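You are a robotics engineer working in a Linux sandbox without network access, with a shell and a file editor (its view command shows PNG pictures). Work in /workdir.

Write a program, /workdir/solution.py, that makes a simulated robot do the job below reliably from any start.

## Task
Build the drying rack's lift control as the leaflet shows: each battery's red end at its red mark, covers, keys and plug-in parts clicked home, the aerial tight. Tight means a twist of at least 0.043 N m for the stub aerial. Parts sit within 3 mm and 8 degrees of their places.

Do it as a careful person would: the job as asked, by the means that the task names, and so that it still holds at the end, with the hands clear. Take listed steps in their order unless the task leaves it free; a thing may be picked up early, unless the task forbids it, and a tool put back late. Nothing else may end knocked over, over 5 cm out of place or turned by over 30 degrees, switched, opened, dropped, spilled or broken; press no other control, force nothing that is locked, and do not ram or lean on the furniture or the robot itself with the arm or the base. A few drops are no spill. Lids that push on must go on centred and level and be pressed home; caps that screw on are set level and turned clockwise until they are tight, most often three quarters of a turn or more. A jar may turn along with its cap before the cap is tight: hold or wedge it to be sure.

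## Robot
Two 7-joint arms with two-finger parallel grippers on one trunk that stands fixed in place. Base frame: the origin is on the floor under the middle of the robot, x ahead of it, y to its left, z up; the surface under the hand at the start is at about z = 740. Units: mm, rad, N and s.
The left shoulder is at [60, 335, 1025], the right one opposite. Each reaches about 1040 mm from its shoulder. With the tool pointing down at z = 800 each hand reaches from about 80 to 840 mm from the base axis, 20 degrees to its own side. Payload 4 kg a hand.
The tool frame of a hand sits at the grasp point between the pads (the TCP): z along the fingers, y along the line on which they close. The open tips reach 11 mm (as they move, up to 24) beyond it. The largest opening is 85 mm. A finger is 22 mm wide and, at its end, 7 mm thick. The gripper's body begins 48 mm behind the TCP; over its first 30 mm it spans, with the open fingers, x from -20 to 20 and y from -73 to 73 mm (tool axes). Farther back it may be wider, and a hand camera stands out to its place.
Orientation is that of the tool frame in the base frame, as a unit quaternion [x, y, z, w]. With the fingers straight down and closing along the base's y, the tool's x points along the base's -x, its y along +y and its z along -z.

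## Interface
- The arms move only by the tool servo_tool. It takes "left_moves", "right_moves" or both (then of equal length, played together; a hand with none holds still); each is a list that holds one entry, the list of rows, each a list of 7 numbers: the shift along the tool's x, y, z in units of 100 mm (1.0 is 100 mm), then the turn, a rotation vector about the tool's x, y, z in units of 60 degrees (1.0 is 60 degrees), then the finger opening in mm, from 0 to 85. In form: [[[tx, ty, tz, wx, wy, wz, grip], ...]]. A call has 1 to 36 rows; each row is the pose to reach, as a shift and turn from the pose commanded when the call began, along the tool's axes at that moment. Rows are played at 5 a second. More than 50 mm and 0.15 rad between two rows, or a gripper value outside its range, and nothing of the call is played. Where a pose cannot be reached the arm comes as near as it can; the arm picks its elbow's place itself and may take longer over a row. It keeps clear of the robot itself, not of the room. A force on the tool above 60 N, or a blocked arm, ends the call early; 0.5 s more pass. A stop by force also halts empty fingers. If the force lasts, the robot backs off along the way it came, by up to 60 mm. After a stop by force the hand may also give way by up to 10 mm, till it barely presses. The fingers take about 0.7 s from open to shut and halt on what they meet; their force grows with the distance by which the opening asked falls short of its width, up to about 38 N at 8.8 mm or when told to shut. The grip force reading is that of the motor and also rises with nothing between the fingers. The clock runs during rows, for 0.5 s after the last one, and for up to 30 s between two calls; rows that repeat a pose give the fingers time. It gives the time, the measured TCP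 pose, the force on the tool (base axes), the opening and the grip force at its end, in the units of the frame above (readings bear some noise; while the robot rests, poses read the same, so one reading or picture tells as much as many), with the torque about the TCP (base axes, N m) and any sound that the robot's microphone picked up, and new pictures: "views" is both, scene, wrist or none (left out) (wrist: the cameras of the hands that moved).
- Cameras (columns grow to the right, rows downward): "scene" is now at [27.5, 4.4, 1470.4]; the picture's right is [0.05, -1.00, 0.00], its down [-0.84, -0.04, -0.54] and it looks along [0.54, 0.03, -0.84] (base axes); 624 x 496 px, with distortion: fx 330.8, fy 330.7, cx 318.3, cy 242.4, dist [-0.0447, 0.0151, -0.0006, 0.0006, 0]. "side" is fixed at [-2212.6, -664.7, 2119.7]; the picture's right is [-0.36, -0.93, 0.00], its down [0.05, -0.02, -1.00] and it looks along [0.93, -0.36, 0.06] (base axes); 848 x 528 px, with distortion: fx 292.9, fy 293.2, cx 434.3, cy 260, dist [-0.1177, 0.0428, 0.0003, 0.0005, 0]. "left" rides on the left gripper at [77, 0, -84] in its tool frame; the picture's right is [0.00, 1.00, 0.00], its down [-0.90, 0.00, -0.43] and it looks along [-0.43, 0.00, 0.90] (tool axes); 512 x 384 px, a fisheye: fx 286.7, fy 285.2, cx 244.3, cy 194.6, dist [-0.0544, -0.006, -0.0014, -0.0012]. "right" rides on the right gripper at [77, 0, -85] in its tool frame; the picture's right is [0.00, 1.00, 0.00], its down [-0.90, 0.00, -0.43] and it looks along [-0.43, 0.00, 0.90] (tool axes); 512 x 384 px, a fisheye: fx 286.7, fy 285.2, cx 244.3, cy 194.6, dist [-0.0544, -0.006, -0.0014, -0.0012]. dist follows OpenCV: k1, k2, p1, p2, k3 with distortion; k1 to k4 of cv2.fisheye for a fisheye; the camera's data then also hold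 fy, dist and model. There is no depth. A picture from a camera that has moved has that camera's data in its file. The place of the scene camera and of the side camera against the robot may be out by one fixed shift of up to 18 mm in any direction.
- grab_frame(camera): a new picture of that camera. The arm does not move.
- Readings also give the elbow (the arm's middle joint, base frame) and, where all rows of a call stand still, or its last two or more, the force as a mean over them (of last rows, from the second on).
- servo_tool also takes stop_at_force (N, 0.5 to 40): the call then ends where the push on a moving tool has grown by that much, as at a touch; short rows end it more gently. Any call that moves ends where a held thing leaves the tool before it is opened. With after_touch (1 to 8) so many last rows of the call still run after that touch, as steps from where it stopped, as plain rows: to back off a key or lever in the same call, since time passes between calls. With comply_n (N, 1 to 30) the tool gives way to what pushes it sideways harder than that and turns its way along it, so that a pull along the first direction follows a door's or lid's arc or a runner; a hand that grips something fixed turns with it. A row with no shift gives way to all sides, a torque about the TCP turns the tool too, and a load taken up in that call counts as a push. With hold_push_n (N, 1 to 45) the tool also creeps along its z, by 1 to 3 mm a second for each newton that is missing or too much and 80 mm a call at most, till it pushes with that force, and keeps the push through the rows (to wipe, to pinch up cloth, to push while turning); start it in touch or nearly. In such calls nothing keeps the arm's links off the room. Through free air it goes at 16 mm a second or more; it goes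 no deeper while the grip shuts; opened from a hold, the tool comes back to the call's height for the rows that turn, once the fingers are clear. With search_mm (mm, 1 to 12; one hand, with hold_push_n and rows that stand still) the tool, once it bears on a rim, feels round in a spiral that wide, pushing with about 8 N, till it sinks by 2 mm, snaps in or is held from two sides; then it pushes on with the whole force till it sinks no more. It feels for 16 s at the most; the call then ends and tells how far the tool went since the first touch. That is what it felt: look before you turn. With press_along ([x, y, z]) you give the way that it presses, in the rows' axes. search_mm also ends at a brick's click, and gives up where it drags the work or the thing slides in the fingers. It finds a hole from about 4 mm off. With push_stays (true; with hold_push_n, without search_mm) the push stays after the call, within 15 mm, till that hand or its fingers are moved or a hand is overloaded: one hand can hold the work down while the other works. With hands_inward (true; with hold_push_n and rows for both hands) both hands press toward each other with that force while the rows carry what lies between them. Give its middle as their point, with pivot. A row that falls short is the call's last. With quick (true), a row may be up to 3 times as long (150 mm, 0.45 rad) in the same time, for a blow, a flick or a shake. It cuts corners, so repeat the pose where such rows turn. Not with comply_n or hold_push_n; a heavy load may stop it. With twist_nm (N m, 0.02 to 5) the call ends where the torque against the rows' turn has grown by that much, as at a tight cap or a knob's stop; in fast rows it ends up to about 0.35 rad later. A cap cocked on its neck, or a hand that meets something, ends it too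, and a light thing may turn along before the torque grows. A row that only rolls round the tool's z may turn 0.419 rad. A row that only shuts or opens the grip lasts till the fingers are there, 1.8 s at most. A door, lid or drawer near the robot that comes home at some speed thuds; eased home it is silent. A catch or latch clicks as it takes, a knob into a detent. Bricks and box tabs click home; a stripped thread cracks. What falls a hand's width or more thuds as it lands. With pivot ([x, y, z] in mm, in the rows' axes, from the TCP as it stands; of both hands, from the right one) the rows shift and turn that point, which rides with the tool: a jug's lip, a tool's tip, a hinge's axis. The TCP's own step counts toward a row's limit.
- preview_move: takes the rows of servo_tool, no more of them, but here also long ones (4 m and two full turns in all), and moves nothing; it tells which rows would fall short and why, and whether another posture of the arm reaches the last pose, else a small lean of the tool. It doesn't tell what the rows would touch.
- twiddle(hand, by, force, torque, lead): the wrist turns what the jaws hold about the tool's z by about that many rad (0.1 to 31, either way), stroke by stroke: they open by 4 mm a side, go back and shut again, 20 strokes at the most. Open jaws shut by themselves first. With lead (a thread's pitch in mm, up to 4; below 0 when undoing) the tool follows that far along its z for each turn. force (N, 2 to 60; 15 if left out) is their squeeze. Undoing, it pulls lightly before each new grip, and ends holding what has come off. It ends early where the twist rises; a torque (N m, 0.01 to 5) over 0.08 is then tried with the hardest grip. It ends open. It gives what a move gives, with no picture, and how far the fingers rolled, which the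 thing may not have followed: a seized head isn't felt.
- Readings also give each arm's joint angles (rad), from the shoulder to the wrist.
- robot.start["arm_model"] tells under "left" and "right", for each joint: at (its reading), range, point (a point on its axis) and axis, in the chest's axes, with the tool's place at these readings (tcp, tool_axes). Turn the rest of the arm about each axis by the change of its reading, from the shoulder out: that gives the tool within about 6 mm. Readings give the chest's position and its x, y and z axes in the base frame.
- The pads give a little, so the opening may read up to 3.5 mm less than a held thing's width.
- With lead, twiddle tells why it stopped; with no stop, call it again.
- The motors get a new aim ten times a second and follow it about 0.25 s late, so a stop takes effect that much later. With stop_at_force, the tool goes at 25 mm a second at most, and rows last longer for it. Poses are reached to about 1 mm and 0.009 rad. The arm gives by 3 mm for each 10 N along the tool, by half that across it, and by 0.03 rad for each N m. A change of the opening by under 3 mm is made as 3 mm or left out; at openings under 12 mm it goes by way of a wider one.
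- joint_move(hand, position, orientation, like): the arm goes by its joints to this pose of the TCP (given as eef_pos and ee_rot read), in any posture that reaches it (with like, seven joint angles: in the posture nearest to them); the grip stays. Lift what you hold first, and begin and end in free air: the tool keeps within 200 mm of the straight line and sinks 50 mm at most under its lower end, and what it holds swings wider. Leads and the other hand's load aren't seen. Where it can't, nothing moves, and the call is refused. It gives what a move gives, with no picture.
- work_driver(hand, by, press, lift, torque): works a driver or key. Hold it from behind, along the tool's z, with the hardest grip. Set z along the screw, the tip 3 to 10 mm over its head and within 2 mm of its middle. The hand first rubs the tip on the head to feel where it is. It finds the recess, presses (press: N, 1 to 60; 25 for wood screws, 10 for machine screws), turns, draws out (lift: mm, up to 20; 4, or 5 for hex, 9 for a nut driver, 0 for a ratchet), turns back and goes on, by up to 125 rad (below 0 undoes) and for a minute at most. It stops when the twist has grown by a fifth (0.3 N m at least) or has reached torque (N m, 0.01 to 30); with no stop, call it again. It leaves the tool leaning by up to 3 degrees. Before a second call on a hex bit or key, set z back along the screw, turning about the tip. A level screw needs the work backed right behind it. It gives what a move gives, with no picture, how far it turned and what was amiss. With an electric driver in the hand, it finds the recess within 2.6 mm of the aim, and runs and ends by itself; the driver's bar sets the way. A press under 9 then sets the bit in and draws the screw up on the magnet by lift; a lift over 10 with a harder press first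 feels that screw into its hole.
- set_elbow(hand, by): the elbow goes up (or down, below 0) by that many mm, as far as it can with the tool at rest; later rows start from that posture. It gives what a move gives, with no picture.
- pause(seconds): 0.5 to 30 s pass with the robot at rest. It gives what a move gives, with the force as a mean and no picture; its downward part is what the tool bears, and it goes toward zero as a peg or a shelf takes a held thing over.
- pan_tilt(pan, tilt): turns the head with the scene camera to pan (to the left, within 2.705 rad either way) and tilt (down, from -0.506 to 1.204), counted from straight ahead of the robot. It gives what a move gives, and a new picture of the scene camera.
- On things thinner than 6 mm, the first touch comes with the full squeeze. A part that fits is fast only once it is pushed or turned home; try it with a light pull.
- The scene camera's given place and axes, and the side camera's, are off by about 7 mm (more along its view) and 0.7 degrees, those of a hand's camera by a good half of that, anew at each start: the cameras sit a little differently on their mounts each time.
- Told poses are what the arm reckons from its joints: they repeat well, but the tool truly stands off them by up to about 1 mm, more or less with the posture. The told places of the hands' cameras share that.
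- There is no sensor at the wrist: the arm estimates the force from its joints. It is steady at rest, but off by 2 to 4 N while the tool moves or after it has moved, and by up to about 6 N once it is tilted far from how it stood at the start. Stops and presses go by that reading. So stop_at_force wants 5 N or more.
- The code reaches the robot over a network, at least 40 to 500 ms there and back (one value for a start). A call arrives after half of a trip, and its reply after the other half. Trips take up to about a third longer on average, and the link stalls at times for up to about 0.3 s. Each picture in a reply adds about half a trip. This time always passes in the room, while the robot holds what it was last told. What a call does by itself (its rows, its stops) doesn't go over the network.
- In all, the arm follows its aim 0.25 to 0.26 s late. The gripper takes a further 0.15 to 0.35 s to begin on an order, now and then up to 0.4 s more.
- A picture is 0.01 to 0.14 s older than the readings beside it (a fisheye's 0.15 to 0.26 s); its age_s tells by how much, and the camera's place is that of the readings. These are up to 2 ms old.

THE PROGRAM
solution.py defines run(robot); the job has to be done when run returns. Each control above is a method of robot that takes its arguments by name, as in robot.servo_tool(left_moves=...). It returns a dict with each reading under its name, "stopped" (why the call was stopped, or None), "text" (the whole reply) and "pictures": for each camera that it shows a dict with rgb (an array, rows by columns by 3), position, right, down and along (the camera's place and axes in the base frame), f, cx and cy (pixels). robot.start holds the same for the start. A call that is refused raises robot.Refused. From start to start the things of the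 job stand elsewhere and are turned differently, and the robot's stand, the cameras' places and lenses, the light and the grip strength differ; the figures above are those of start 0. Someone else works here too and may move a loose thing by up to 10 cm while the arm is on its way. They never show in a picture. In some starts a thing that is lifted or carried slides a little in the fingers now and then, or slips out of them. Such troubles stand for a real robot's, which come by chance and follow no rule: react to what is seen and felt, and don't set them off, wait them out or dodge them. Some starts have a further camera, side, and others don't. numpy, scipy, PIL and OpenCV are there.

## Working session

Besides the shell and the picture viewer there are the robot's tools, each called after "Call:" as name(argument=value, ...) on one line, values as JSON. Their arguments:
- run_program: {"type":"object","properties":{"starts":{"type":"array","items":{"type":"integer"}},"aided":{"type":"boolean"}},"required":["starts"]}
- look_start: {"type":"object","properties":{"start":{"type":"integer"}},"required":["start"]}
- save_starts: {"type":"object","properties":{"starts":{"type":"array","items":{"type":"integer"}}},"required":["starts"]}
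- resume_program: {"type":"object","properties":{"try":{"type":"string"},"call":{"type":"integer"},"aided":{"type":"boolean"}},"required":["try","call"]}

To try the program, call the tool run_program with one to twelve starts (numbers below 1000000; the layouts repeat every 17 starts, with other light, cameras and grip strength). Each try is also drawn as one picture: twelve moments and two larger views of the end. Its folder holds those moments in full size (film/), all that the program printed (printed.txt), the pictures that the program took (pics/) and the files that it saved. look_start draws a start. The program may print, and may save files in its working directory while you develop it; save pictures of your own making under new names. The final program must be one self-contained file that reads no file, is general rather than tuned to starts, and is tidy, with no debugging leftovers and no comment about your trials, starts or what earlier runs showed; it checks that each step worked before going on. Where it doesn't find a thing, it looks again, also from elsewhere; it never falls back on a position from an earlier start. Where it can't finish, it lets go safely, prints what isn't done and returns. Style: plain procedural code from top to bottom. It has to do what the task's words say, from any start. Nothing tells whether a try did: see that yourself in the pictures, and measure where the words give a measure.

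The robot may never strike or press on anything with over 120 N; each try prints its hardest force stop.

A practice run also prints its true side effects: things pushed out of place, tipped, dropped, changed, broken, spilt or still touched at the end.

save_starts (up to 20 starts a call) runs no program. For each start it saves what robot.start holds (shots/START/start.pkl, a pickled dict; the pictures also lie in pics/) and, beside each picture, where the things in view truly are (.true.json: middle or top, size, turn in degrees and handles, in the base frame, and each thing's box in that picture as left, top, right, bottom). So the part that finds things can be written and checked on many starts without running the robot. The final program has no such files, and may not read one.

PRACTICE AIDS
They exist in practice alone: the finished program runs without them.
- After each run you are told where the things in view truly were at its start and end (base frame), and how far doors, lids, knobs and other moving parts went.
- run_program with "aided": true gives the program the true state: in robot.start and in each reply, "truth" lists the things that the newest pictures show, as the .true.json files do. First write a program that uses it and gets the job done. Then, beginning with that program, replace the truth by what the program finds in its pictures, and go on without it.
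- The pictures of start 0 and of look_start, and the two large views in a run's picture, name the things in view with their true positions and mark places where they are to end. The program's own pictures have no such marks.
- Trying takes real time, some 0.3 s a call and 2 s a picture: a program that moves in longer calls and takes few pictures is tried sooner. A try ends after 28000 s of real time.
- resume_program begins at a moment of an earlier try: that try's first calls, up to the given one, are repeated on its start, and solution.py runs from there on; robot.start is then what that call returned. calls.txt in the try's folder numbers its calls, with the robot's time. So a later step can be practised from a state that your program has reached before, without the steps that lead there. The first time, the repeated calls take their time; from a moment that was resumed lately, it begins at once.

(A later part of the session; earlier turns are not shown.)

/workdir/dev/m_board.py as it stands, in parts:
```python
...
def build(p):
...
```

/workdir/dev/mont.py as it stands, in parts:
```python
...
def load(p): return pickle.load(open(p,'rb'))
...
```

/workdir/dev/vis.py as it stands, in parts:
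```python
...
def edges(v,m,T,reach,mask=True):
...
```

```bash
cd /workdir; cat dev/t1.py; ls runs/002_start3 runs/003_start0 | head -60; python3 - <<'E'
import json,glob,numpy as np
for s in range(17):
    th={}
    for c in ('scene','left','right'):
        try:
            for t in json.load(open(f'shots/{s}/pics/000_{c}.true.json'))['things']:
                th[(t['name'],tuple(t['centre']))]=t
        except Exception as e: pass
    sh=[t for t in th.values() if 'shell' in t['name']]; lf=[t for t in th.values() if t['name']=='control leaflet']
    if not sh or not lf: print(s,'missing',len(th)); continue
    sh=sh[0]; lf=lf[0]
    a=np.radians(lf['yaw']); n=np.array([np.sin(a),-np.cos(a)]); u=np.array([np.cos(a),np.sin(a)])
    d=np.array(sh['centre'][:2])-lf['centre'][:2]
    print(s,len(th),sh['centre'],'yaw',sh['yaw'],'leaf',lf['centre'],lf['yaw'],'along %.0f front %.0f'%(d@u,d@n-63))
E
```

```text
import sys; sys.path.insert(0,'/workdir/dev')
from vis import *
import json
ims=[]
for i in range(17):
    d=pickle.load(open(f'shots/{i}/start.pkl','rb')); T={}
    for c in ['scene','left','right']:
        for t in json.load(open(f'shots/{i}/pics/000_{c}.true.json'))['things']: T[(t['name'],tuple(t['centre']))]=t
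    S=2.4
    y,x=np.meshgrid(450-np.arange(375)*S,1000-np.arange(375)*S); P=np.stack([x,y,np.full_like(x,740)],-1)
    out=np.zeros((375,375,3),np.uint8); best=np.full((375,375),1e9)
    for h in ('left','right'):
        v=view(d['pictures'][h]); uv=pixels(v,P); ok=inside(v,uv); im=sample(v.pic['rgb'][...,::-1].copy(),uv)
        r=np.linalg.norm(uv-[244,170],axis=-1)+1e9*~ok+300*((uv[...,1]>240)&(np.abs(uv[...,0]-244)>75))
        out[r<best]=im[r<best]; best=np.minimum(best,r)
        L=np.log(v.img+4); g=L[...,1]-(L[...,0]+L[...,2])/2; rb=L[...,0]-L[...,2]
        H=cv2.GaussianBlur(np.histogram(g[v.img.max(2)>40],60,(-.2,.4))[0].astype(np.float32)[None],(0,0),1)[0]
        pk=[round(-.2+.01*k+.005,2) for k in range(1,59) if H[k]>H[k-1] and H[k]>=H[k+1] and H[k]>1500]
        m=(g>pk[-1]-.03)&(g<pk[-1]+.03)&(v.img.max(2)>40)
        print(i,h[0],pk,np.median(v.img[m],0).astype(int),end=' | ')
    print()
    for s in (335,-335): cv2.circle(out,(int((450-s)/S),int(940/S)),int(725/S),(0,255,255),1)
    for t in T.values(): cv2.circle(out,(int((450-t['centre'][1])/S),int((1000-t['centre'][0])/S)),2,(255,0,255),-1)
    cv2.putText(out,str(i),(5,25),0,.8,(0,0,255),2); ims.append(out)
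cv2.imwrite('/tmp/a.png',grid(ims,5))
runs/002_start3:
pics

runs/003_start0:
all.pkl
calls.txt
film
film.png
leaf0.pkl
leaf1.pkl
leaf2.pkl
leaf3.pkl
leaf4.pkl
leaf5.pkl
leaf6.pkl
leaf7.pkl
leaf8.pkl
leaf9.pkl
pics
printed.txt
solution.py
0 16 [583.0, 55.0, 748.0] yaw -52.0 leaf [678.0, 140.0, 887.0] -45.0 along -7 front 64
1 16 [527.0, 60.0, 748.0] yaw -45.0 leaf [642.0, 176.0, 887.0] -45.0 along 1 front 100
2 16 [535.0, -33.0, 748.0] yaw -47.0 leaf [618.0, 131.0, 887.0] -45.0 along 57 front 112
3 missing 16
4 missing 16
5 16 [552.0, -4.0, 748.0] yaw -31.0 leaf [636.0, 120.0, 887.0] -45.0 along 28 front 84
6 16 [598.0, 60.0, 748.0] yaw -45.0 leaf [710.0, 178.0, 887.0] -46.0 along 7 front 100
7 missing 16
8 16 [633.0, 25.0, 748.0] yaw -45.0 leaf [726.0, 165.0, 887.0] -46.0 along 36 front 101
9 16 [633.0, 166.0, 748.0] yaw -45.0 leaf [749.0, 282.0, 887.0] -45.0 along -0 front 101
10 16 [627.0, 145.0, 748.0] yaw -43.0 leaf [710.0, 243.0, 887.0] -44.0 along 8 front 65
11 16 [547.0, -41.0, 748.0] yaw -51.0 leaf [678.0, 70.0, 887.0] -45.0 along -14 front 108
12 missing 16
13 16 [562.0, 95.0, 748.0] yaw -45.0 leaf [678.0, 211.0, 887.0] -45.0 along -0 front 101
14 16 [562.0, 25.0, 748.0] yaw -45.0 leaf [708.0, 119.0, 887.0] -44.0 along -40 front 106
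15 missing 16
16 16 [584.0, 54.0, 748.0] yaw -47.0 leaf [717.0, 171.0, 887.0] -46.0 along -8 front 114
```

```bash
mkdir -p /workdir/src; cd /workdir; cat > src/a_geom.py <<'E'
"""Builds the lift control of the drying rack as its leaflet shows.

Frames are 4 x 4 matrices, lengths mm, angles degrees.  Things are found with
the hand cameras and located by fitting the edges of small solid models.
"""
from itertools import product
from types import SimpleNamespace

import cv2
import numpy as np
from numpy.linalg import inv, norm
from scipy.spatial.transform import Rotation

HANDS = ("left", "right")
UP = np.array([0.0, 0.0, 1.0])
DOWN = np.diag([-1.0, 1.0, -1.0])
S = SimpleNamespace()


class Trouble(Exception):
    """A step did not work."""


# ---------------------------------------------------------------- geometry

def unit(v):
    return v / np.maximum(norm(v, axis=-1, keepdims=True), 1e-9)


def wrap(angle, period=360):
    return (angle + period / 2) % period - period / 2


def turn(axis, angle):
    c, s = np.cos(np.radians(angle)), np.sin(np.radians(angle))
    return np.roll(np.array([[1, 0, 0], [0, c, -s], [0, s, c]]), "xyz".index(axis), (0, 1))


def frame(place=(0, 0, 0), axes=np.eye(3)):
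    T = np.eye(4)
    T[:3, 3], T[:3, :3] = place, axes
    return T


def flat(x, y, z, yaw=0):
    return frame((x, y, z), turn("z", yaw))


def nudge(d):
    """The frame of a shift and a rotation vector."""
    return frame(d[:3], cv2.Rodrigues(np.radians(d[3:]))[0])


def rotvec(R):
    return Rotation.from_matrix(R).as_rotvec(degrees=True)


def apply(T, points):
    return points @ T[:3, :3].T + T[:3, 3]


def raised(T, dz):
    return frame(UP * dz) @ T


def heading(v):
    return np.degrees(np.arctan2(v[1], v[0]))


def between(a, b):
    return np.degrees(np.arccos(np.clip(unit(a) @ unit(b), -1, 1)))


def swing(a, b):
    """The shortest turn that takes direction a to b, as a rotation vector."""
    return unit(np.cross(a, b)) * between(a, b)


def rect(x, y, a, b):
    return np.array([x, y]) + np.array([[-a, -b], [a, -b], [a, b], [-a, b]]) / 2


def disc(x, y, d):
    t = np.arange(20) * np.pi / 10
    return np.array([x, y]) + 0.503 * d * np.stack([np.cos(t), np.sin(t)], 1)


def solid(low, high, z0, z1, colour):
    """A convex piece between two outlines: corners, face normals and edges."""
    n = len(low)
    V = np.vstack([np.c_[low, np.full(n, z0)], np.c_[high, np.full(n, z1)]]).astype(float)
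    i, j = np.arange(n), (np.arange(n) + 1) % n
    N = np.vstack([unit(np.cross(V[j] - V[i], V[i + n] - V[i])), -UP, UP])
    lines = [line for a, b in zip(i, j)
             for line in ((a, b, a, n, False), (a + n, b + n, a, n + 1, False), (b, b + n, a, b, n > 8))]
    return SimpleNamespace(V=V, N=N, lines=lines, colour=colour, solid=True)


def box(x, y, a, b, z0, z1, colour=None):
    return solid(rect(x, y, a, b), rect(x, y, a, b), z0, z1, colour)


def rod(x, y, d, z0, z1, colour=None, top=None):
    return solid(disc(x, y, d), disc(x, y, top or d), z0, z1, colour)


def mark(outline, z, colour=None, facing=1):
    """A flat patch on a surface."""
    n = len(outline)
    return SimpleNamespace(V=np.c_[outline, np.full(n, z)], N=facing * UP[None], colour=colour, solid=False,
                           lines=[(a, (a + 1) % n, 0, 0, False) for a in range(n)])


def placed(pieces, T):
    return [SimpleNamespace(**{**vars(p), "V": apply(T, p.V), "N": p.N @ T[:3, :3].T}) for p in pieces]


def model(pieces, step=1.5):
    """Points along the edges of the pieces, with their direction and the normals on either side."""
    rows = []
    for p in pieces:
        for a, b, f, g, smooth in p.lines:
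            d = p.V[b] - p.V[a]
            n = max(1, int(norm(d) / step + 0.137))
            t = (np.arange(n)[:, None] + 0.5) / n
            rows.append(np.c_[p.V[a] + t * d, np.tile(np.r_[unit(d), p.N[f], p.N[g], smooth], (n, 1))])
    M = np.vstack(rows)
    return SimpleNamespace(pieces=pieces, P=M[:, :3], along=M[:, 3:6], N1=M[:, 6:9], N2=M[:, 9:12],
                           smooth=M[:, 12] > 0)


def hidden(pieces, eye, points):
    """Which points lie behind one of the pieces, seen from the eye."""
    out = np.zeros(len(points), bool)
    for p in pieces:
        if p.solid:
            room = (p.N @ p.V.T).max(1) - 0.08 - p.N @ eye
            rate = (points - eye) @ p.N.T
            t = room / np.where(np.abs(rate) < 1e-9, 1e-9, rate)
            out |= np.where(rate < 0, t, 0).max(1) < np.minimum(np.where(rate >= 0, t, 1).min(1), 0.9975)
    return out


def visible(m, eye):
    """The indices of the model's edge points that the eye sees."""
    ray = unit(eye - m.P)
    a, b = (m.N1 * ray).sum(1), (m.N2 * ray).sum(1)
    i = np.flatnonzero(np.where(m.smooth, (a > 0) != (b > 0), np.maximum(a, b) > 0.02))
    return i[~hidden(m.pieces, eye, m.P[i])]

E
cat > src/b_parts.py <<'E'

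# ---------------------------------------------------------------- the parts
# Each part's z points up as it is built in, from its lower face.  A battery's
# z runs from its middle to its red end.

BAY_X, SLOT_Y = -65.4, 12.5
KEY_COLOURS = ("green", "red", "blue", "yellow")
KEY_X, KEY_Y = (-36, -12, 12, 36), -11.5
BOARD_SEAT = flat(35.5, 0, 9.4)
BOARD_TOP = BOARD_SEAT @ flat(0, 0, 2.5)


def shell_pieces():
    floor = box(0, 0, 200, 58, 0, 3, "grey")
    floor.lines = []
    pieces = [floor, box(-30.2, 0, 2.8, 52, 3, 9, "grey")]
    for k in (-1, 1):
        pieces += [box(0, k * 27.5, 200, 3, 0, 9, "grey"), box(k * 98.5, 0, 3, 52, 0, 9, "grey")]
        for j in (-1, 1):
            y = k * SLOT_Y
            pieces += [box(BAY_X + j * 27.1, y, 1.8, 7.7, 3, 16, "grey"), box(BAY_X + j * 12.7, y, 5.3, 21.3, 3, 4.4, "grey"),
                       mark(rect(BAY_X + j * 5.05, y, 10.1, 13.1), 3.1, "red" if j == k else "black")]
            pieces += [box(BAY_X + j * 17.1, y + i * 9.1, 5.7, 2.8, 3, 14.4, "grey") for i in (-1, 1)]
    for x, y in ((-20.6, 16.6), (-20.6, -16.6), (91.9, -16.6)):
        pieces += [rod(x, y, 9, 3, 9.4, "grey"), rod(x, y, 4.2, 9.4, 15.2, "grey")]
    return pieces + [rod(92, 16.6, 9, 3, 9.4, "grey"), rod(35.7, 0, 9, 3, 9.4, "grey")]


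def board_pieces():
    pieces = [box(0, 0, 122, 49, -2.5, 0, "board")]
    for x in KEY_X:
        pieces += [box(x, KEY_Y, 9.8, 9.8, 0, 4.8, "black"), box(x, KEY_Y, 4.5, 4.5, 4.8, 13.1, "white")]
    pieces += [mark(disc(x, y, 5.3), 0) for x, y in ((-56.2, 16.5), (-56.2, -16.5), (56.2, -16.5))]
    pieces += [rod(-40, 12.5, 9.9, 0, 12.7, "brass"), rod(-40, 12.5, 6.2, 12.7, 22, "brass", 4.6),
               rod(47, 12.5, 11, 0, 8), rod(47, 12.5, 5.5, 8, 22),
               box(-17, 12.5, 3, 3, 0, 4.5), box(1, 12.5, 3, 3, 0, 4.5), rod(21, 12.5, 3.5, 0, 4.5)]
    return placed(pieces, flat(0, 0, 2.5))


def plate_pieces():
    pieces = [box(0, 0, 130, 58, 0, 17.3, "white"),
              mark(disc(-40, 12.5, 12), 17.3, "black"), mark(disc(47, 12.5, 8.7), 17.3, "black")]
    for x, colour in zip(KEY_X, KEY_COLOURS):
        pieces += [mark(rect(x, KEY_Y, 18, 18), 17.3, "black"), mark(rect(x, -24, 15.6, 4.5), 17.3, colour)]
    return pieces


PIECES = {
    "shell": shell_pieces(),
    "battery": [rod(0, 0, 13.7, -24.7, 8.7, "black"), rod(0, 0, 13.7, 8.7, 24.7, "red")],
    "board": board_pieces(),
    "radio": [box(0, 0, 29.5, 13.8, 0, 9.3, "purple"), mark(rect(0, 0, 15.9, 9.9), 9.3, "white")],
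    "buzzer": [rod(0, 0, 13.9, 0, 7.6, "black"), rod(0, 0, 13.9, 7.6, 9.8, "black", 11.6), mark(disc(0, 0, 2.4), 9.8)],
    "cover": [box(0, 0, 69, 58, 0, 17.3, "white")],
    "plate": plate_pieces(),
    "aerial": [rod(0, 0, 18.2, 0, 16.5, "grey"), rod(0, 0, 18.2, 16.5, 22.3, "grey", 9.8),
               rod(0, 0, 9.8, 22.3, 47.4, "grey", 8.4)],
    "wheel": [rod(0, 0, 19.8, 0, 14.3, "black")],
    **{colour: [box(0, 0, 15.8, 15.8, 0, 20.8, colour), mark(rect(0, 0, 5.1, 5.1), 0, "black", -1)]
       for colour in KEY_COLOURS},
}
MODELS = {kind: model(pieces, 2.5 if kind in ("shell", "plate", "board", "cover") else 1.2)
          for kind, pieces in PIECES.items()}

E
cat > src/c_vision.py <<'E'

# ---------------------------------------------------------------- pictures

def tip(opening):
    """How far the finger tips reach beyond the grasp point."""
    return np.sqrt(57.15 ** 2 - (opening / 2 - 5) ** 2) - 32.7


def finger_pieces(opening):
    z = tip(opening)
    return [piece for s in (-1, 1) for piece in (box(0, s * (opening / 2 + 3.4), 23.5, 8.5, z - 40, z + 1),
                                                 box(0, s * (opening / 2 + 11), 22, 12, z - 60, z - 5))]


def make_view(hand, picture, tool, opening):
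    axes = Rotation.from_matrix(np.array([picture[k] for k in ("right", "down", "along")]).T).as_matrix()
    return SimpleNamespace(hand=hand, picture=picture, told=frame(picture["position"], axes), tool=tool, opening=opening,
                           image=cv2.GaussianBlur(picture["rgb"].astype(np.float32), (0, 0), 0.6),
                           screens=placed(finger_pieces(opening), tool))


def camera(view):
    return view.told @ S.mount[view.hand]


def project(view, T, points):
    """Pixels of points that are given in the frame T."""
    c, p = apply(inv(camera(view)) @ T, points), view.picture
    r = np.hypot(c[..., 0], c[..., 1])
    angle = np.arctan2(r, c[..., 2])
    scale = angle * np.polyval([*p["dist"][::-1], 1], angle ** 2) / np.maximum(r, 1e-9)
    return np.stack([p["cx"] + p["f"] * c[..., 0] * scale, p["cy"] + p["fy"] * c[..., 1] * scale], -1)


def sample(image, uv, mode=cv2.INTER_CUBIC):
    return cv2.remap(image, uv.astype(np.float32), None, mode, borderMode=cv2.BORDER_REPLICATE)


def in_picture(view, uv):
    h, w = view.image.shape[:2]
    centred = np.abs(uv - [w / 2, h / 2])
    return (centred[..., 0] < w / 2 - 6) & (centred[..., 1] < h / 2 - 6) & (norm(centred, axis=-1) < 270)


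def outline(view, m, T):
    """The model's edge points that the view shows: their indices, pixels and normals."""
    eye = camera(view)[:3, 3]
    i = visible(m, apply(inv(T), eye))
    i = i[~hidden(view.screens, eye, apply(T, m.P[i]))]
    i = i[in_picture(view, project(view, T, m.P[i]))]
    uv = project(view, T, m.P[i])
    return i, uv, unit(project(view, T, m.P[i] + 0.2 * m.along[i]) - uv)[:, ::-1] * [1, -1]


def find_edges(view, m, T, reach):
    """For each edge point the image edge within reach pixels, with the normal and a weight."""
    i, uv, n = outline(view, m, T)
    if len(i) == 0:
        return i, uv, n, np.zeros(0)
    s = np.arange(-reach - 1, reach + 1.01, 0.5)
    line = uv[:, None] + s[:, None] * n[:, None]
    profile = sum(sample(view.image, line + k * (n[:, None, ::-1] * [1, -1])) for k in (-1.2, 0, 1.2)) / 3
    slope = norm(profile[:, 2:] - profile[:, :-2], axis=2)
    before, at, after, s = slope[:, :-2], slope[:, 1:-1], slope[:, 2:], s[2:-2]
    peak = (at >= after) & (at > before)
    k = np.arange(len(i)), np.argmax(peak * np.sqrt(at) * np.exp(-(s / reach) ** 2), 1)
    a, b, c = before[k], at[k], after[k]
    offset = s[k[1]] + 0.25 * np.clip((a - c) / np.minimum(a - 2 * b + c, -1e-6), -2, 2)
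    return i, uv + offset[:, None] * n, n, peak[k] * b ** 2 / (b ** 2 + 100)


def adjust(scene, spread, reaches):
    """Fits unknowns x, known to about their spread; scene(x) lists (view, model, frame).

    Returns x and the share of edge points that found their edge.
    """
    x, prior = np.zeros(len(spread)), np.diag(1 / np.array(spread, float) ** 2)
    for reach in reaches:
        found = [find_edges(view, m, T, reach) for view, m, T in scene(x)]
        weight = np.concatenate([f[3] for f in found])
        misses = [np.concatenate([((project(view, T, m.P[i]) - uv) * n).sum(1)
                                  for (view, m, T), (i, uv, n, _) in zip(scene(x + dx), found)])
                  for dx in np.vstack([0 * x, 1e-3 * np.eye(len(x))])]
        J, step = (np.array(misses[1:]) - misses[0]).T / 1e-3, 0 * x
        for _ in range(8):
            miss = misses[0] + J @ step
            JW = J.T * weight / (1 + (miss / max(0.6, reach / 5)) ** 2)
            step = -np.linalg.solve(JW @ J + prior, JW @ misses[0] + prior @ x)
        x = x + step
    return x, (weight * (np.abs(miss) < 1)).sum() / max(len(miss), 1)


def fit(views, m, T, spread, reaches=(8, 6, 4, 3, 2), axes=np.eye(3)):
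    """The frame near T at which the model matches; spread is for shifts and turns along the axes."""
    centre = frame(apply(T, m.P.mean(0)), axes)
    local = inv(centre) @ T
    x, share = adjust(lambda x: [(view, m, centre @ nudge(x) @ local) for view in views], spread, reaches)
    return centre @ nudge(x) @ local, share

E
cat > src/d_arm.py <<'E'

# ---------------------------------------------------------------- the arms

UPPER_ARM, FOREARM, WRIST = 421.0, 314.0, 309.5
CAMERA_AT = np.array([77.0, 0.0, -84.0])


def take(reply):
    """Keeps the readings of a reply."""
    S.reply = reply
    S.tool = {h: frame(reply[h + "_eef_pos"], Rotation.from_quat(reply[h + "_ee_rot"]).as_matrix()) for h in HANDS}
    return reply


def opening(hand):
    return S.reply[hand + "_grip_width"]


def posture(hand, T):
    """The arm's elbow for a tool pose, its spare reach, its wrist's bend and roll."""
    side = 1 if hand == "left" else -1
    shoulder = np.array(S.reply["chest position"]) + np.array([60, 335 * side, 0]) @ S.reply["chest axes"]
    wrist = T[:3, 3] - WRIST * T[:3, 2]
    span, line = norm(wrist - shoulder), unit(wrist - shoulder)
    along = min((UPPER_ARM ** 2 - FOREARM ** 2 + span ** 2) / (2 * span), UPPER_ARM)
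    out = np.array(S.reply[hand + "_elbow"]) - shoulder
    elbow = shoulder + along * line + np.sqrt(UPPER_ARM ** 2 - along ** 2) * unit(out - line * (out @ line))
    back = (elbow - wrist) @ T[:3, :3]
    return SimpleNamespace(elbow=elbow, wrist=wrist, spare=UPPER_ARM + FOREARM - span, span=span,
                           bend=between(back, -UP), roll=heading(back) % 360)


def tool_axes(yaw, lean=(0, 0, 0)):
    return cv2.Rodrigues(np.radians(lean, dtype=float))[0] @ turn("z", yaw) @ DOWN


def yaw_and_lean(T):
    lean = swing(-UP, T[:3, 2])
    return heading(-(cv2.Rodrigues(np.radians(-lean))[0] @ T[:3, 0])), lean


def glide(hand, start, end, step=40.0):
    """Poses from start to end; the wrist rolls the way that keeps it within its range."""
    (yaw0, lean0), (yaw1, lean1) = yaw_and_lean(start), yaw_and_lean(end)
    change = wrap(yaw1 - yaw0)
    change += 360 * round((posture(hand, end).roll - posture(hand, start).roll - change) / 360)
    shift = end[:3, 3] - start[:3, 3]
    n = int(max(norm(shift) / step, (abs(change) + norm(lean1 - lean0)) / 7.5)) + 1
    return [frame(start[:3, 3] + t * shift, tool_axes(yaw0 + t * change, lean0 + t * (lean1 - lean0)))
            for t in np.arange(1, n + 1) / n]


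def play(hand, poses, grip=None, **options):
    """Moves the tool through the poses.  Returns the last reply."""
    S.grip[hand] = S.grip[hand] if grip is None else float(np.clip(grip, 0, 85))
    for k in range(0, len(poses), 36):
        steps = [inv(S.aim[hand]) @ T for T in poses[k:k + 36]]
        rows = [[*map(float, np.r_[T[:3, 3] / 100, rotvec(T[:3, :3]) / 60]), S.grip[hand]] for T in steps]
        reply = take(S.robot.servo_tool(**{hand + "_moves": [rows]}, views="none", **options))
        aim = S.aim[hand] @ steps[-1]
        off = inv(aim) @ S.tool[hand]
        lost = options or reply["stopped"] or norm(off[:3, 3]) > 2.5 or norm(rotvec(off[:3, :3])) > 1.5
        S.aim[hand] = S.tool[hand] if lost else aim
        if lost:
            break
    return reply


def move(hand, *poses, grip=None, step=40.0, rest=0, **options):
    """Moves straight from pose to pose, then rests for so many rows."""
    rows = [S.aim[hand]]
    for T in poses:
        rows += glide(hand, rows[-1], T, step)
    return play(hand, rows[1:] + rows[-1:] * rest, grip, **options)


def snap(hand):
    picture = S.robot.grab_frame(camera=hand)["pictures"][hand]
    return make_view(hand, picture, S.tool[hand], opening(hand))


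def begin(robot):
    S.robot = robot
    take(robot.start)
    S.aim = dict(S.tool)
    S.grip = {h: 85.0 for h in HANDS}
    S.mount = {h: np.eye(4) for h in HANDS}

E
cat > src/z_debug.py <<'E'

# ---- development only
import pickle, time
np.set_printoptions(precision=2, suppress=True, linewidth=170)
LOG = open("log.txt", "a") if __name__ != "sol" else None
def log(*a):
    if LOG: print(*a, file=LOG, flush=True)
    else: print(*a)
def say(*a):
    print(*a)
    if LOG: log(*a)
def d6(T): return np.r_[T[:3, 3], rotvec(T[:3, :3])]
def overlay(view, items, centre, wmm=80, W=400, H=400, gamma=.65):
    C = camera(view); c = np.array(centre, float); a = c - C[:3, 3]; d = norm(a); a /= d
    r = unit(C[:3, 0] - a * (C[:3, 0] @ a)); dn = np.cross(a, r)
    u, w = np.meshgrid((np.arange(W) - W / 2) * wmm / W, (np.arange(H) - H / 2) * wmm / W)
    im = sample(view.picture["rgb"][..., ::-1].copy(), project(view, np.eye(4), c + u[..., None] * r + w[..., None] * dn))
    im = (255 * (im / 255.) ** gamma).astype(np.uint8)
    for k, (m, T) in enumerate(items):
        P = apply(T, m.P[outline(view, m, T)[0]]) - C[:3, 3]
        for x, y in np.stack([P @ r, P @ dn], 1) * (d / (P @ a))[:, None] * W / wmm + [W / 2, H / 2]:
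            if abs(x) < 1e4 and abs(y) < 1e4: cv2.circle(im, (int(x * 16), int(y * 16)), 14, [(0, 255, 255), (255, 0, 255), (255, 255, 0)][k % 3], -1, cv2.LINE_AA, 4)
    return im
def grid(ims, n):
    ims = list(ims)
    while len(ims) % n: ims.append(ims[0] * 0)
    return np.vstack([np.hstack(ims[i:i + n]) for i in range(0, len(ims), n)])
def keep(name, view, **more):
    pickle.dump(dict(pic=view.picture, hand=view.hand, tool=view.tool, grip=view.opening, mount=S.mount[view.hand], **more), open(name + ".pkl", "wb"))
def loadv(f, hand=None):
    d = pickle.load(open(f, "rb"))
    v = make_view(d.get("hand", hand), d["pic"], d["tool"] if "tool" in d else frame(*d["pose"]), d["grip"]); v.d = d; v.name = f
    return v
def state(hand, tag=""):
    r = S.reply
    extra = [l for l in r["text"].split("\n") if ":" not in l[:24] or l.startswith("sound")]
    say(tag, S.tool[hand][:3, 3], "off", S.tool[hand][:3, 3] - S.aim[hand][:3, 3], "F", r[hand + "_contact_force"], "M", r[hand + "_moment"], "g", opening(hand), r[hand + "_finger_force"], r["stopped"], {k: r[k] for k in r if "sound" in k}, extra)
TRUE_KIND = {"control back shell": "shell", "battery": "battery", "circuit board": "board", "radio module": "radio", "buzzer": "buzzer", "control face plate": "plate",
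             "battery cover": "cover", "dimmer wheel": "wheel", "stub aerial": "aerial", **{c + " key cap": c for c in KEY_COLOURS}}
def true_frame(t):
    kind = TRUE_KIND[t["name"]]; c = np.array(t["centre"], float)
    if kind == "battery": return frame(c, turn("z", t["yaw"]) @ turn("y", 90))
    R = turn("z", t["yaw"]) @ turn("y", t["tilt"] if t["tilt"] > 45 else 0)
    h = max(p.V[:, 2].max() for p in PIECES[kind])
    return frame(c - R[:, 2] * h / 2, R)
E
cat > build.sh <<'E'
#!/bin/bash
# usage: build.sh file...   (concatenates src files into solution.py)
cd /workdir; cat $(for f in "$@"; do ls src/$f*.py; done) > solution.py; python3 -c "import ast;ast.parse(open('solution.py').read())"
E
chmod +x build.sh
cat > dev/sol.py <<'E'
import glob as _g
for _f in sorted(_g.glob('/workdir/src/[a-w]_*.py'))+['/workdir/src/z_debug.py']: exec(compile(open(_f).read(),_f,'exec'))
import glob, json, sys
S.mount={h:np.eye(4) for h in HANDS}
E
cd dev; python3 -c "
from sol import *
print(turn('x',10),turn('y',10),turn('z',10),sep='\n')
d=pickle.load(open('/workdir/shots/0/start.pkl','rb'))
class R: start=d
begin(R)
for h in HANDS: print(posture(h,S.tool[h]), yaw_and_lean(S.tool[h]))
T=frame(S.tool['left'][:3,3],tool_axes(20)); print(posture('left',T).roll)
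print([round(yaw_and_lean(T)[0]) for T in glide('left',S.tool['left'],frame(S.tool['left'][:3,3],tool_axes(-90)))])
print([round(yaw_and_lean(T)[0]) for T in glide('right',S.tool['right'],frame(S.tool['right'][:3,3],tool_axes(90)))])
print(d['text'])
"
```

```text
[[ 1.    0.    0.  ]
 [ 0.    0.98 -0.17]
 [ 0.    0.17  0.98]]
[[ 0.98  0.    0.17]
 [ 0.    1.    0.  ]
 [-0.17  0.    0.98]]
[[ 0.98 -0.17  0.  ]
 [ 0.17  0.98  0.  ]
 [ 0.    0.    1.  ]]
namespace(elbow=array([ 281.09,  341.44, 1383.24]), wrist=array([ 523.32,  149.08, 1329.2 ]), spare=np.float64(150.4975106624354), span=np.float64(584.5024893375646), bend=np.float64(80.25095530736253), roll=np.float64(38.571233232945964)) (np.float64(0.11459152082900119), array([ 0.11,  0.11, -0.  ]))
namespace(elbow=array([ 251.01, -401.23, 1394.29]), wrist=array([ 495.9, -221.8, 1314.1]), spare=np.float64(199.9435824139665), span=np.float64(535.0564175860335), bend=np.float64(75.20457787384505), roll=np.float64(323.769715357016)) (np.float64(-0.0), array([ 0., -0.,  0.]))
58.44932736727311
[7, 15, 22, 29, 37, 44, 51, 58, 66, 73, 80, 88, 95, 102, 110, 117, 124, 131, 139, 146, 153, 161, 168, 175, -178, -170, -163, -156, -148, -141, -134, -126, -119, -112, -105, -97, -90]
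[-7, -15, -22, -29, -36, -44, -51, -58, -66, -73, -80, -88, -95, -102, -109, -117, -124, -131, -139, -146, -153, -161, -168, -175, 178, 170, 163, 156, 148, 141, 134, 126, 119, 112, 105, 97, 90]
clock: 0.0
left_eef_pos: [522.7, 149.7, 1019.7]
left_ee_rot: [-0.001, 1.0, 0.001, -0.001]
left_contact_force: [0.0, 0.0, 0.0]
left_moment: [0.0, 0.0, 0.0]
left_grip_width: 85.2
left_finger_force: 0.0
left_joint angles: [-0.023, 0.562, -0.689, 1.311, 0.353, 1.393, 2.489]
left_elbow: [280.0, 342.0, 1382.8]
right_eef_pos: [495.9, -221.8, 1004.6]
right_ee_rot: [0.0, 1.0, 0.0, 0.0]
right_contact_force: [0.0, 0.0, 0.0]
right_moment: [0.0, 0.0, 0.0]
right_grip_width: 85.2
right_finger_force: 0.0
right_joint angles: [-0.319, 0.515, -0.887, 1.511, 0.407, 1.309, 2.531]
right_elbow: [250.0, -401.2, 1393.0]
chest position: [0.2, 0.0, 1024.9]
chest axes: [[1.0, 0.0, 0.0], [0.0, 1.0, 0.0], [0.0, 0.0, 1.0]]
head pan, tilt: [0.054, 1.002]
```

```bash
cd /workdir/dev; cat > t2.py <<'E'
from sol import *
FIX=pickle.load(open('fix0.pkl','rb')); S.mount=FIX
def hand_boxes(g):
    z=tip(g); h=g/2
    B=[]
    for s in (-1,1):
        B+=[(-11,11,s*h,s*(h+6.7),z-37.5,z),(-9,9,s*(h+6),s*(h+13.5),z-30,z-6),(-14,14,s*h,s*(h+22),z-45,z-28),(-20,20,0,s*(h+31),z-62,z-40)]
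    B+=[(-20,20,-58-g/6,58+g/6,-100,z-62),(-42,42,-42,42,-150,-95),(40,99,-22,22,-116,-83),(-59,-25,-25,25,-120,-82),(-47,72,-47,47,-172,-140),(-48,48,-48,48,-350,-172)]
    return B
ims=[]
for j in range(6):
    v=loadv('../runs/005_start0/hand_%d.pkl'%j,'right'); v.screens=[]
    (p,R),g=pickle.load(open('../runs/005_start0/hand_%d_left.pk'%j,'rb')); T=frame(p,R)
    m=model([box((a+b)/2,(c+d)/2,abs(b-a),abs(d-c),e,f) for a,b,c,d,e,f in hand_boxes(min(g,85))],3)
    ims.append(overlay(v,[(m,T)],apply(T,np.array([0,0,-60.])),260,600,600,.5))
cv2.imwrite('/tmp/a.png',grid(ims,3))
E
python3 t2.py
```

```text
(no output)
```

View /tmp/a.png

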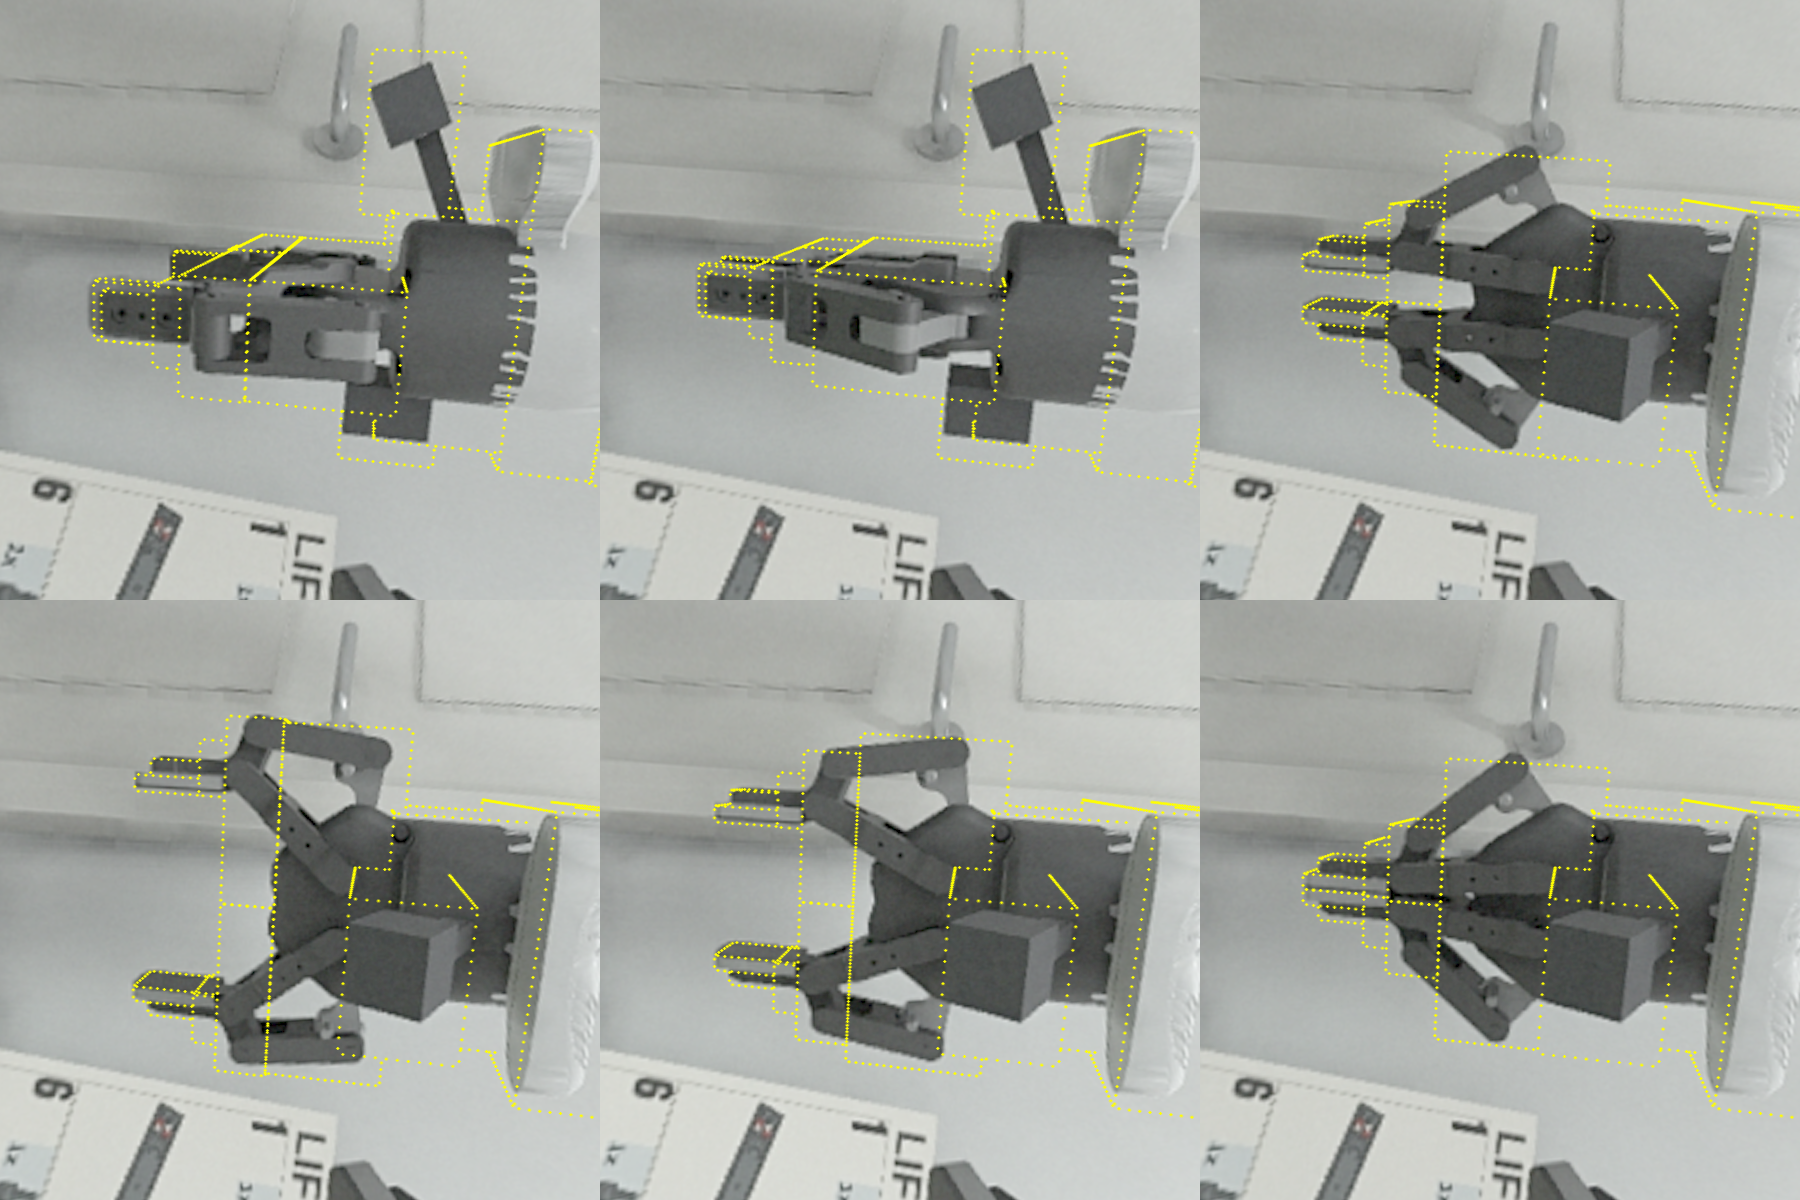

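```bash
cd /workdir; cat > src/x0_common.py <<'E'

def setup0(robot):
    begin(robot)
    S.mount = {"left": nudge(np.r_[-3.458, -4.223, 5.476, -1.043, 0.249, -0.470]), "right": nudge(np.r_[1.333, -4.160, -2.814, 0.031, -0.304, 0.665])}
    S.grip = {h: (85. if opening(h) > 80 else 0.) for h in HANDS}
    S.table = 740.; S.n = 0
def shot(hand, name=None):
    r = S.robot.grab_frame(camera=hand); v = make_view(hand, r["pictures"][hand], S.tool[hand], opening(hand)); v.truth = r.get("truth") or []
    if name: keep(name, v, truth=v.truth)
    return v
def truth_of(v, kind, near=None):
    L = [true_frame(t) for t in v.truth if TRUE_KIND.get(t["name"]) == kind]
    return min(L, key=lambda T: norm(T[:2, 3] - near[:2]) if near is not None else 0)
def over(hand, T, z=830., grip=None):
    a = S.aim[hand].copy(); a[2, 3] = max(z, a[2, 3]); b = T.copy(); b[2, 3] = max(z, T[2, 3])
    move(hand, a, b, T, grip=grip, rest=2)
FLAT = [3, 3, .7, .2, .2, 3]
def xpick(hand, kind, near, yaw, width, low, name, point=(0, 0, 0), axis=0):
    """yaw: rough tool yaw; part axis index that the tool x follows"""
    over(hand, frame([*near, 815], tool_axes(yaw)), grip=width + 14)
    v = shot(hand, name + "_look"); T = truth_of(v, kind, np.array(near))
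    if kind not in ("battery",) and T[2, 2] > .9: T[2, 3] = 740
    T, q = fit([v], MODELS[kind], T, FLAT); say(name, "fit", d6(T), q)
    if axis is not None: yaw += wrap(heading(T[:3, axis]) - yaw, 180 if kind not in KEY_COLOURS else 90)
    p = apply(T, np.array(point, float)); G = frame([p[0], p[1], 740 + low + tip(width)], tool_axes(yaw))
    move(hand, raised(G, 25), rest=1); move(hand, G, step=8, rest=2); state(hand, "down")
    move(hand, G, grip=0, rest=6); state(hand, "shut")
    H = inv(S.tool[hand]) @ T
    move(hand, raised(G, 60), step=20, rest=2)
    v = shot(hand, name + "_held"); T2, q = fit([v], MODELS[kind], S.tool[hand] @ H, [1, 1, .4, 1, 1, 1])
    H2 = inv(S.tool[hand]) @ T2; say(" held", d6(H), d6(inv(H) @ H2), q)
    cv2.imwrite(name + "_held.jpg", overlay(v, [(MODELS[kind], T2)], T2[:3, 3], 150 if width > 40 else 70, 600, 450))
    return H2
def xalign(hand, kind, H, shell, seat, gap, name, built):
    over(hand, raised(shell @ seat @ inv(H), gap))
    v = shot(hand, name + "_over"); T, q = fit([v], MODELS[kind], S.tool[hand] @ H, [1, 1, .4, 1, 1, 1])
    H2 = inv(S.tool[hand]) @ T; say(" over", d6(inv(H) @ H2), q)
    v.screens += placed(PIECES[kind], T); m = model(built, 2.5)
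    sh, q = fit([v], m, shell, FLAT); say(" shell", d6(sh), q)
    v.screens = v.screens[:4]
    cv2.imwrite(name + "_over.jpg", overlay(v, [(MODELS[kind], T), (m, sh)], (sh @ seat)[:3, 3], 170, 800, 600))
    return H2, sh
def xdescend(hand, H, shell, seat, start, force=7, beyond=3):
    G = shell @ seat @ inv(H)
    move(hand, raised(G, start + 6), step=5, rest=1); state(hand, " near")
    e = G[:3, 3] - S.tool[hand][:3, 3]; G2 = G.copy(); G2[:2, 3] = S.aim[hand][:2, 3] + e[:2]
    move(hand, raised(G2, start + 4), raised(G2, -beyond), step=1.5, stop_at_force=force); rel(hand, H, shell, seat, " touch")
def rel(hand, H, shell, seat, tag):
    state(hand, tag); say("    rel", d6(inv(shell @ seat) @ S.tool[hand] @ H))
def push(hand, n, rows=8, **k):
    return play(hand, [S.aim[hand]] * rows, hold_push_n=n, **k)
E
cat > src/x1_exp.py <<'E'

def run(robot):
    setup0(robot)
    move("right", frame([330, -380, 1000], tool_axes(-20)))
    h = "left"
    move(h, frame([500, 100, 960], tool_axes(0)), frame([500, 100, 900], tool_axes(45)))
    over(h, frame([583, 55, 850], tool_axes(45)))
    v = shot(h); shell = truth_of(v, "shell"); shell[2, 3] = 740
    over(h, frame([583, 55, 830], tool_axes(128))); v2 = shot(h)
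    shell, q = fit([v, v2], MODELS["shell"], shell, FLAT); say("shell", d6(shell), q)
    built = list(PIECES["shell"])
    for k, (near, yaw) in enumerate((([501, 151], 48), ([371, 180], 112))):
        name = "bat%d" % k
        H = xpick(h, "battery", near, yaw, 13.7, 4.5, name, axis=2)
        side = -1 if k == 0 else 1
        T = frame(axes=tool_axes(180)) @ H
        sign = np.sign(T[0, 2])
        side = int(sign) if k == 0 else -side0
        side0 = side
        G = frame(axes=tool_axes(180 if sign == side else 0)) @ H
        seat = frame([BAY_X, side * SLOT_Y, 11.3], G[:3, :3]); seat[:3, :3] = nudge(np.r_[0, 0, 0, swing(G[:3, 2], np.array([side, 0, 0.]))])[:3, :3] @ G[:3, :3]
        say("side", side, sign)
        H, shell = xalign(h, "battery", H, shell, seat, 25, name, built)
        xdescend(h, H, shell, seat, 13)
        push(h, 15); rel(h, H, shell, seat, " push15")
        move(h, S.aim[h], grip=18, rest=4); state(h, " open")
        move(h, raised(S.aim[h], 40), rest=2); v = shot(h, name + "_done"); say([t for t in v.truth if t["name"] == "battery"])
        move(h, S.aim[h], grip=0, rest=4)
        P = frame((shell @ seat)[:3, 3] + UP * (6.85 + tip(0)), S.aim[h][:3, :3])
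        move(h, raised(P, 10)); move(h, raised(P, -3), step=1.5, stop_at_force=7); state(h, " tip"); say(S.tool[h][2, 3] - P[2, 3])
        for n in (20, 40):
            push(h, n); state(h, " push"); say(S.tool[h][2, 3] - P[2, 3])
        move(h, raised(S.aim[h], 50), rest=2); shot(h, name + "_pressed")
        built += placed(PIECES["battery"], seat)
E
./build.sh a_ b_ c_ d_ z_ x0 x1
```

```text
(no output)
```

Call:
run_program(starts=[0], aided=true)

```text
start 0: the program ran to its end; ended at 93 s after 50 calls; force stops 0; side effects: none; picture: runs/006_start0/film.png
truly, at the start (base frame, mm): control back shell middle [583.0, 55.0, 748.0], turned -52.0 degrees; battery middle [371.0, 180.0, 747.0], turned 112.0 degrees; battery middle [501.0, 151.0, 747.0], turned 48.0 degrees; circuit board middle [327.0, 49.0, 753.0], turned -59.0 degrees; radio module middle [442.0, -130.0, 745.0], turned -6.0 degrees; buzzer middle [385.0, -53.0, 745.0], turned 7.0 degrees; control face plate middle [486.0, -63.0, 749.0], turned -39.0 degrees; battery cover middle [743.0, -134.0, 749.0], turned 75.0 degrees; dimmer wheel middle [598.0, -154.0, 747.0], turned 104.0 degrees; stub aerial middle [642.0, -104.0, 748.0], turned 97.0 degrees; green key cap middle [455.0, 63.0, 748.0], turned 70.0 degrees; red key cap middle [715.0, -35.0, 748.0], turned 31.0 degrees; blue key cap middle [541.0, -172.0, 748.0], turned -97.0 degrees; yellow key cap middle [564.0, -251.0, 748.0], turned -38.0 degrees; control leaflet middle [678.0, 140.0, 887.0], turned -45.0 degrees; battery rest middle [444.0, 189.0, 743.0], turned -45.0 degrees
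truly, at the end (base frame, mm): control back shell middle [584.0, 54.0, 748.0], turned -51.0 degrees; battery middle [553.0, 112.0, 755.0], turned -51.0 degrees; battery middle [534.0, 97.0, 755.0], turned 129.0 degrees; circuit board middle [327.0, 49.0, 753.0], turned -59.0 degrees; radio module middle [442.0, -130.0, 745.0], turned -6.0 degrees; buzzer middle [385.0, -53.0, 745.0], turned 7.0 degrees; control face plate middle [486.0, -63.0, 749.0], turned -39.0 degrees; battery cover middle [743.0, -134.0, 749.0], turned 75.0 degrees; dimmer wheel middle [598.0, -154.0, 747.0], turned 104.0 degrees; stub aerial middle [642.0, -104.0, 748.0], turned 97.0 degrees; green key cap middle [455.0, 63.0, 748.0], turned 70.0 degrees; red key cap middle [715.0, -35.0, 748.0], turned 31.0 degrees; blue key cap middle [541.0, -172.0, 748.0], turned -97.0 degrees; yellow key cap middle [564.0, -251.0, 748.0], turned -38.0 degrees; control leaflet middle [678.0, 140.0, 887.0], turned -45.0 degrees; battery rest middle [444.0, 189.0, 743.0], turned -45.0 degrees
]
 held [  0.42   0.9   22.66  -0.03 -89.74  -0.09] [ 0.06 -0.42  0.04  0.02  0.48 -0.01] 0.76436573
side 1 -1.0
 over [-0.08  0.13  0.12  0.52  0.09  0.04] 0.6197321
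 shell [583.52  56.42 740.26   0.06   0.07 -51.43] 0.4995529
 near [553.  114.7 792.2] off [ 0.97 -0.28 -1.1 ] F [-1.6, 0.2, -0.6] M [-0.05, -0.26, 0.12] g 13.9 37.5 None {} ["left joints allow a turn about the tool's z of: [6.283, -1.222]"]
 touch [551.4 114.6 781.1] off [0. 0. 0.] F [-0.3, 2.4, -1.0] M [-0.32, 0.08, 0.05] g 13.9 37.9 stopped in row 13 (left hand): the force on the tool changed by as much as was asked; the commanded pose now lies on the row's line, as far along as the tool got {} ["left joints allow a turn about the tool's z of: [6.283, -1.222]", "stopped in row 13 (left hand): the force on the tool changed by as much as was asked; the commanded pose now lies on the row's line, as far along as the tool got"]
    rel [-6.8  -0.73 -0.3   0.47  0.49  0.01]
 push15 [552.7 114.9 776.8] off [0. 0. 0.] F [-1.9, 0.8, 13.5] M [0.14, 0.54, -0.08] g 13.9 37.4 None {} ["left joints allow a turn about the tool's z of: [6.283, -1.222]"]
    rel [-2.5   0.46  0.34  0.47  0.34 -0.04]
 open [552.4 114.6 777. ] off [-0.3 -0.3  0.2] F [0.5, 0.2, -0.9] M [-0.18, 0.21, 0.0] g 18.0 0.4 None {} ["left joints allow a turn about the tool's z of: [6.283, -1.222]"]
[{'name': 'battery', 'centre': [552.0, 113.0, 755.0], 'size': [50.0, 14.0, 14.0], 'yaw': -51.0, 'tilt': 135, 'foot_top_z': [745.0, 765.0]}, {'name': 'battery', 'centre': [533.0, 98.0, 755.0], 'size': [50.0, 14.0, 14.0], 'yaw': 129.0, 'tilt': 0, 'foot_top_z': [748.0, 762.0]}]
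 tip [552.8 114.8 785.7] off [0. 0. 0.] F [0.5, -0.6, 1.3] M [0.07, 0.04, 0.01] g 0.0 29.9 stopped in row 9 (left hand): the force on the tool changed by as much as was asked; the commanded pose now lies on the row's line, as far along as the tool got {} ["left joints allow a turn about the tool's z of: [6.283, -1.222]", "stopped in row 9 (left hand): the force on the tool changed by as much as was asked; the commanded pose now lies on the row's line, as far along as the tool got"]
2.954179135318782
 push [553.3 114.7 785.4] off [0. 0. 0.] F [-4.6, 1.4, 20.3] M [0.19, 0.34, -0.02] g 0.0 30.6 None {} ["left joints allow a turn about the tool's z of: [6.283, -1.222]"]
2.6541791353187136
 push [554.3 114.7 785.1] off [0. 0. 0.] F [-9.7, 2.5, 40.7] M [0.23, 0.54, -0.05] g 0.0 30.9 None {} ["left joints allow a turn about the tool's z of: [6.283, -1.222]"]
2.354179135318759
```

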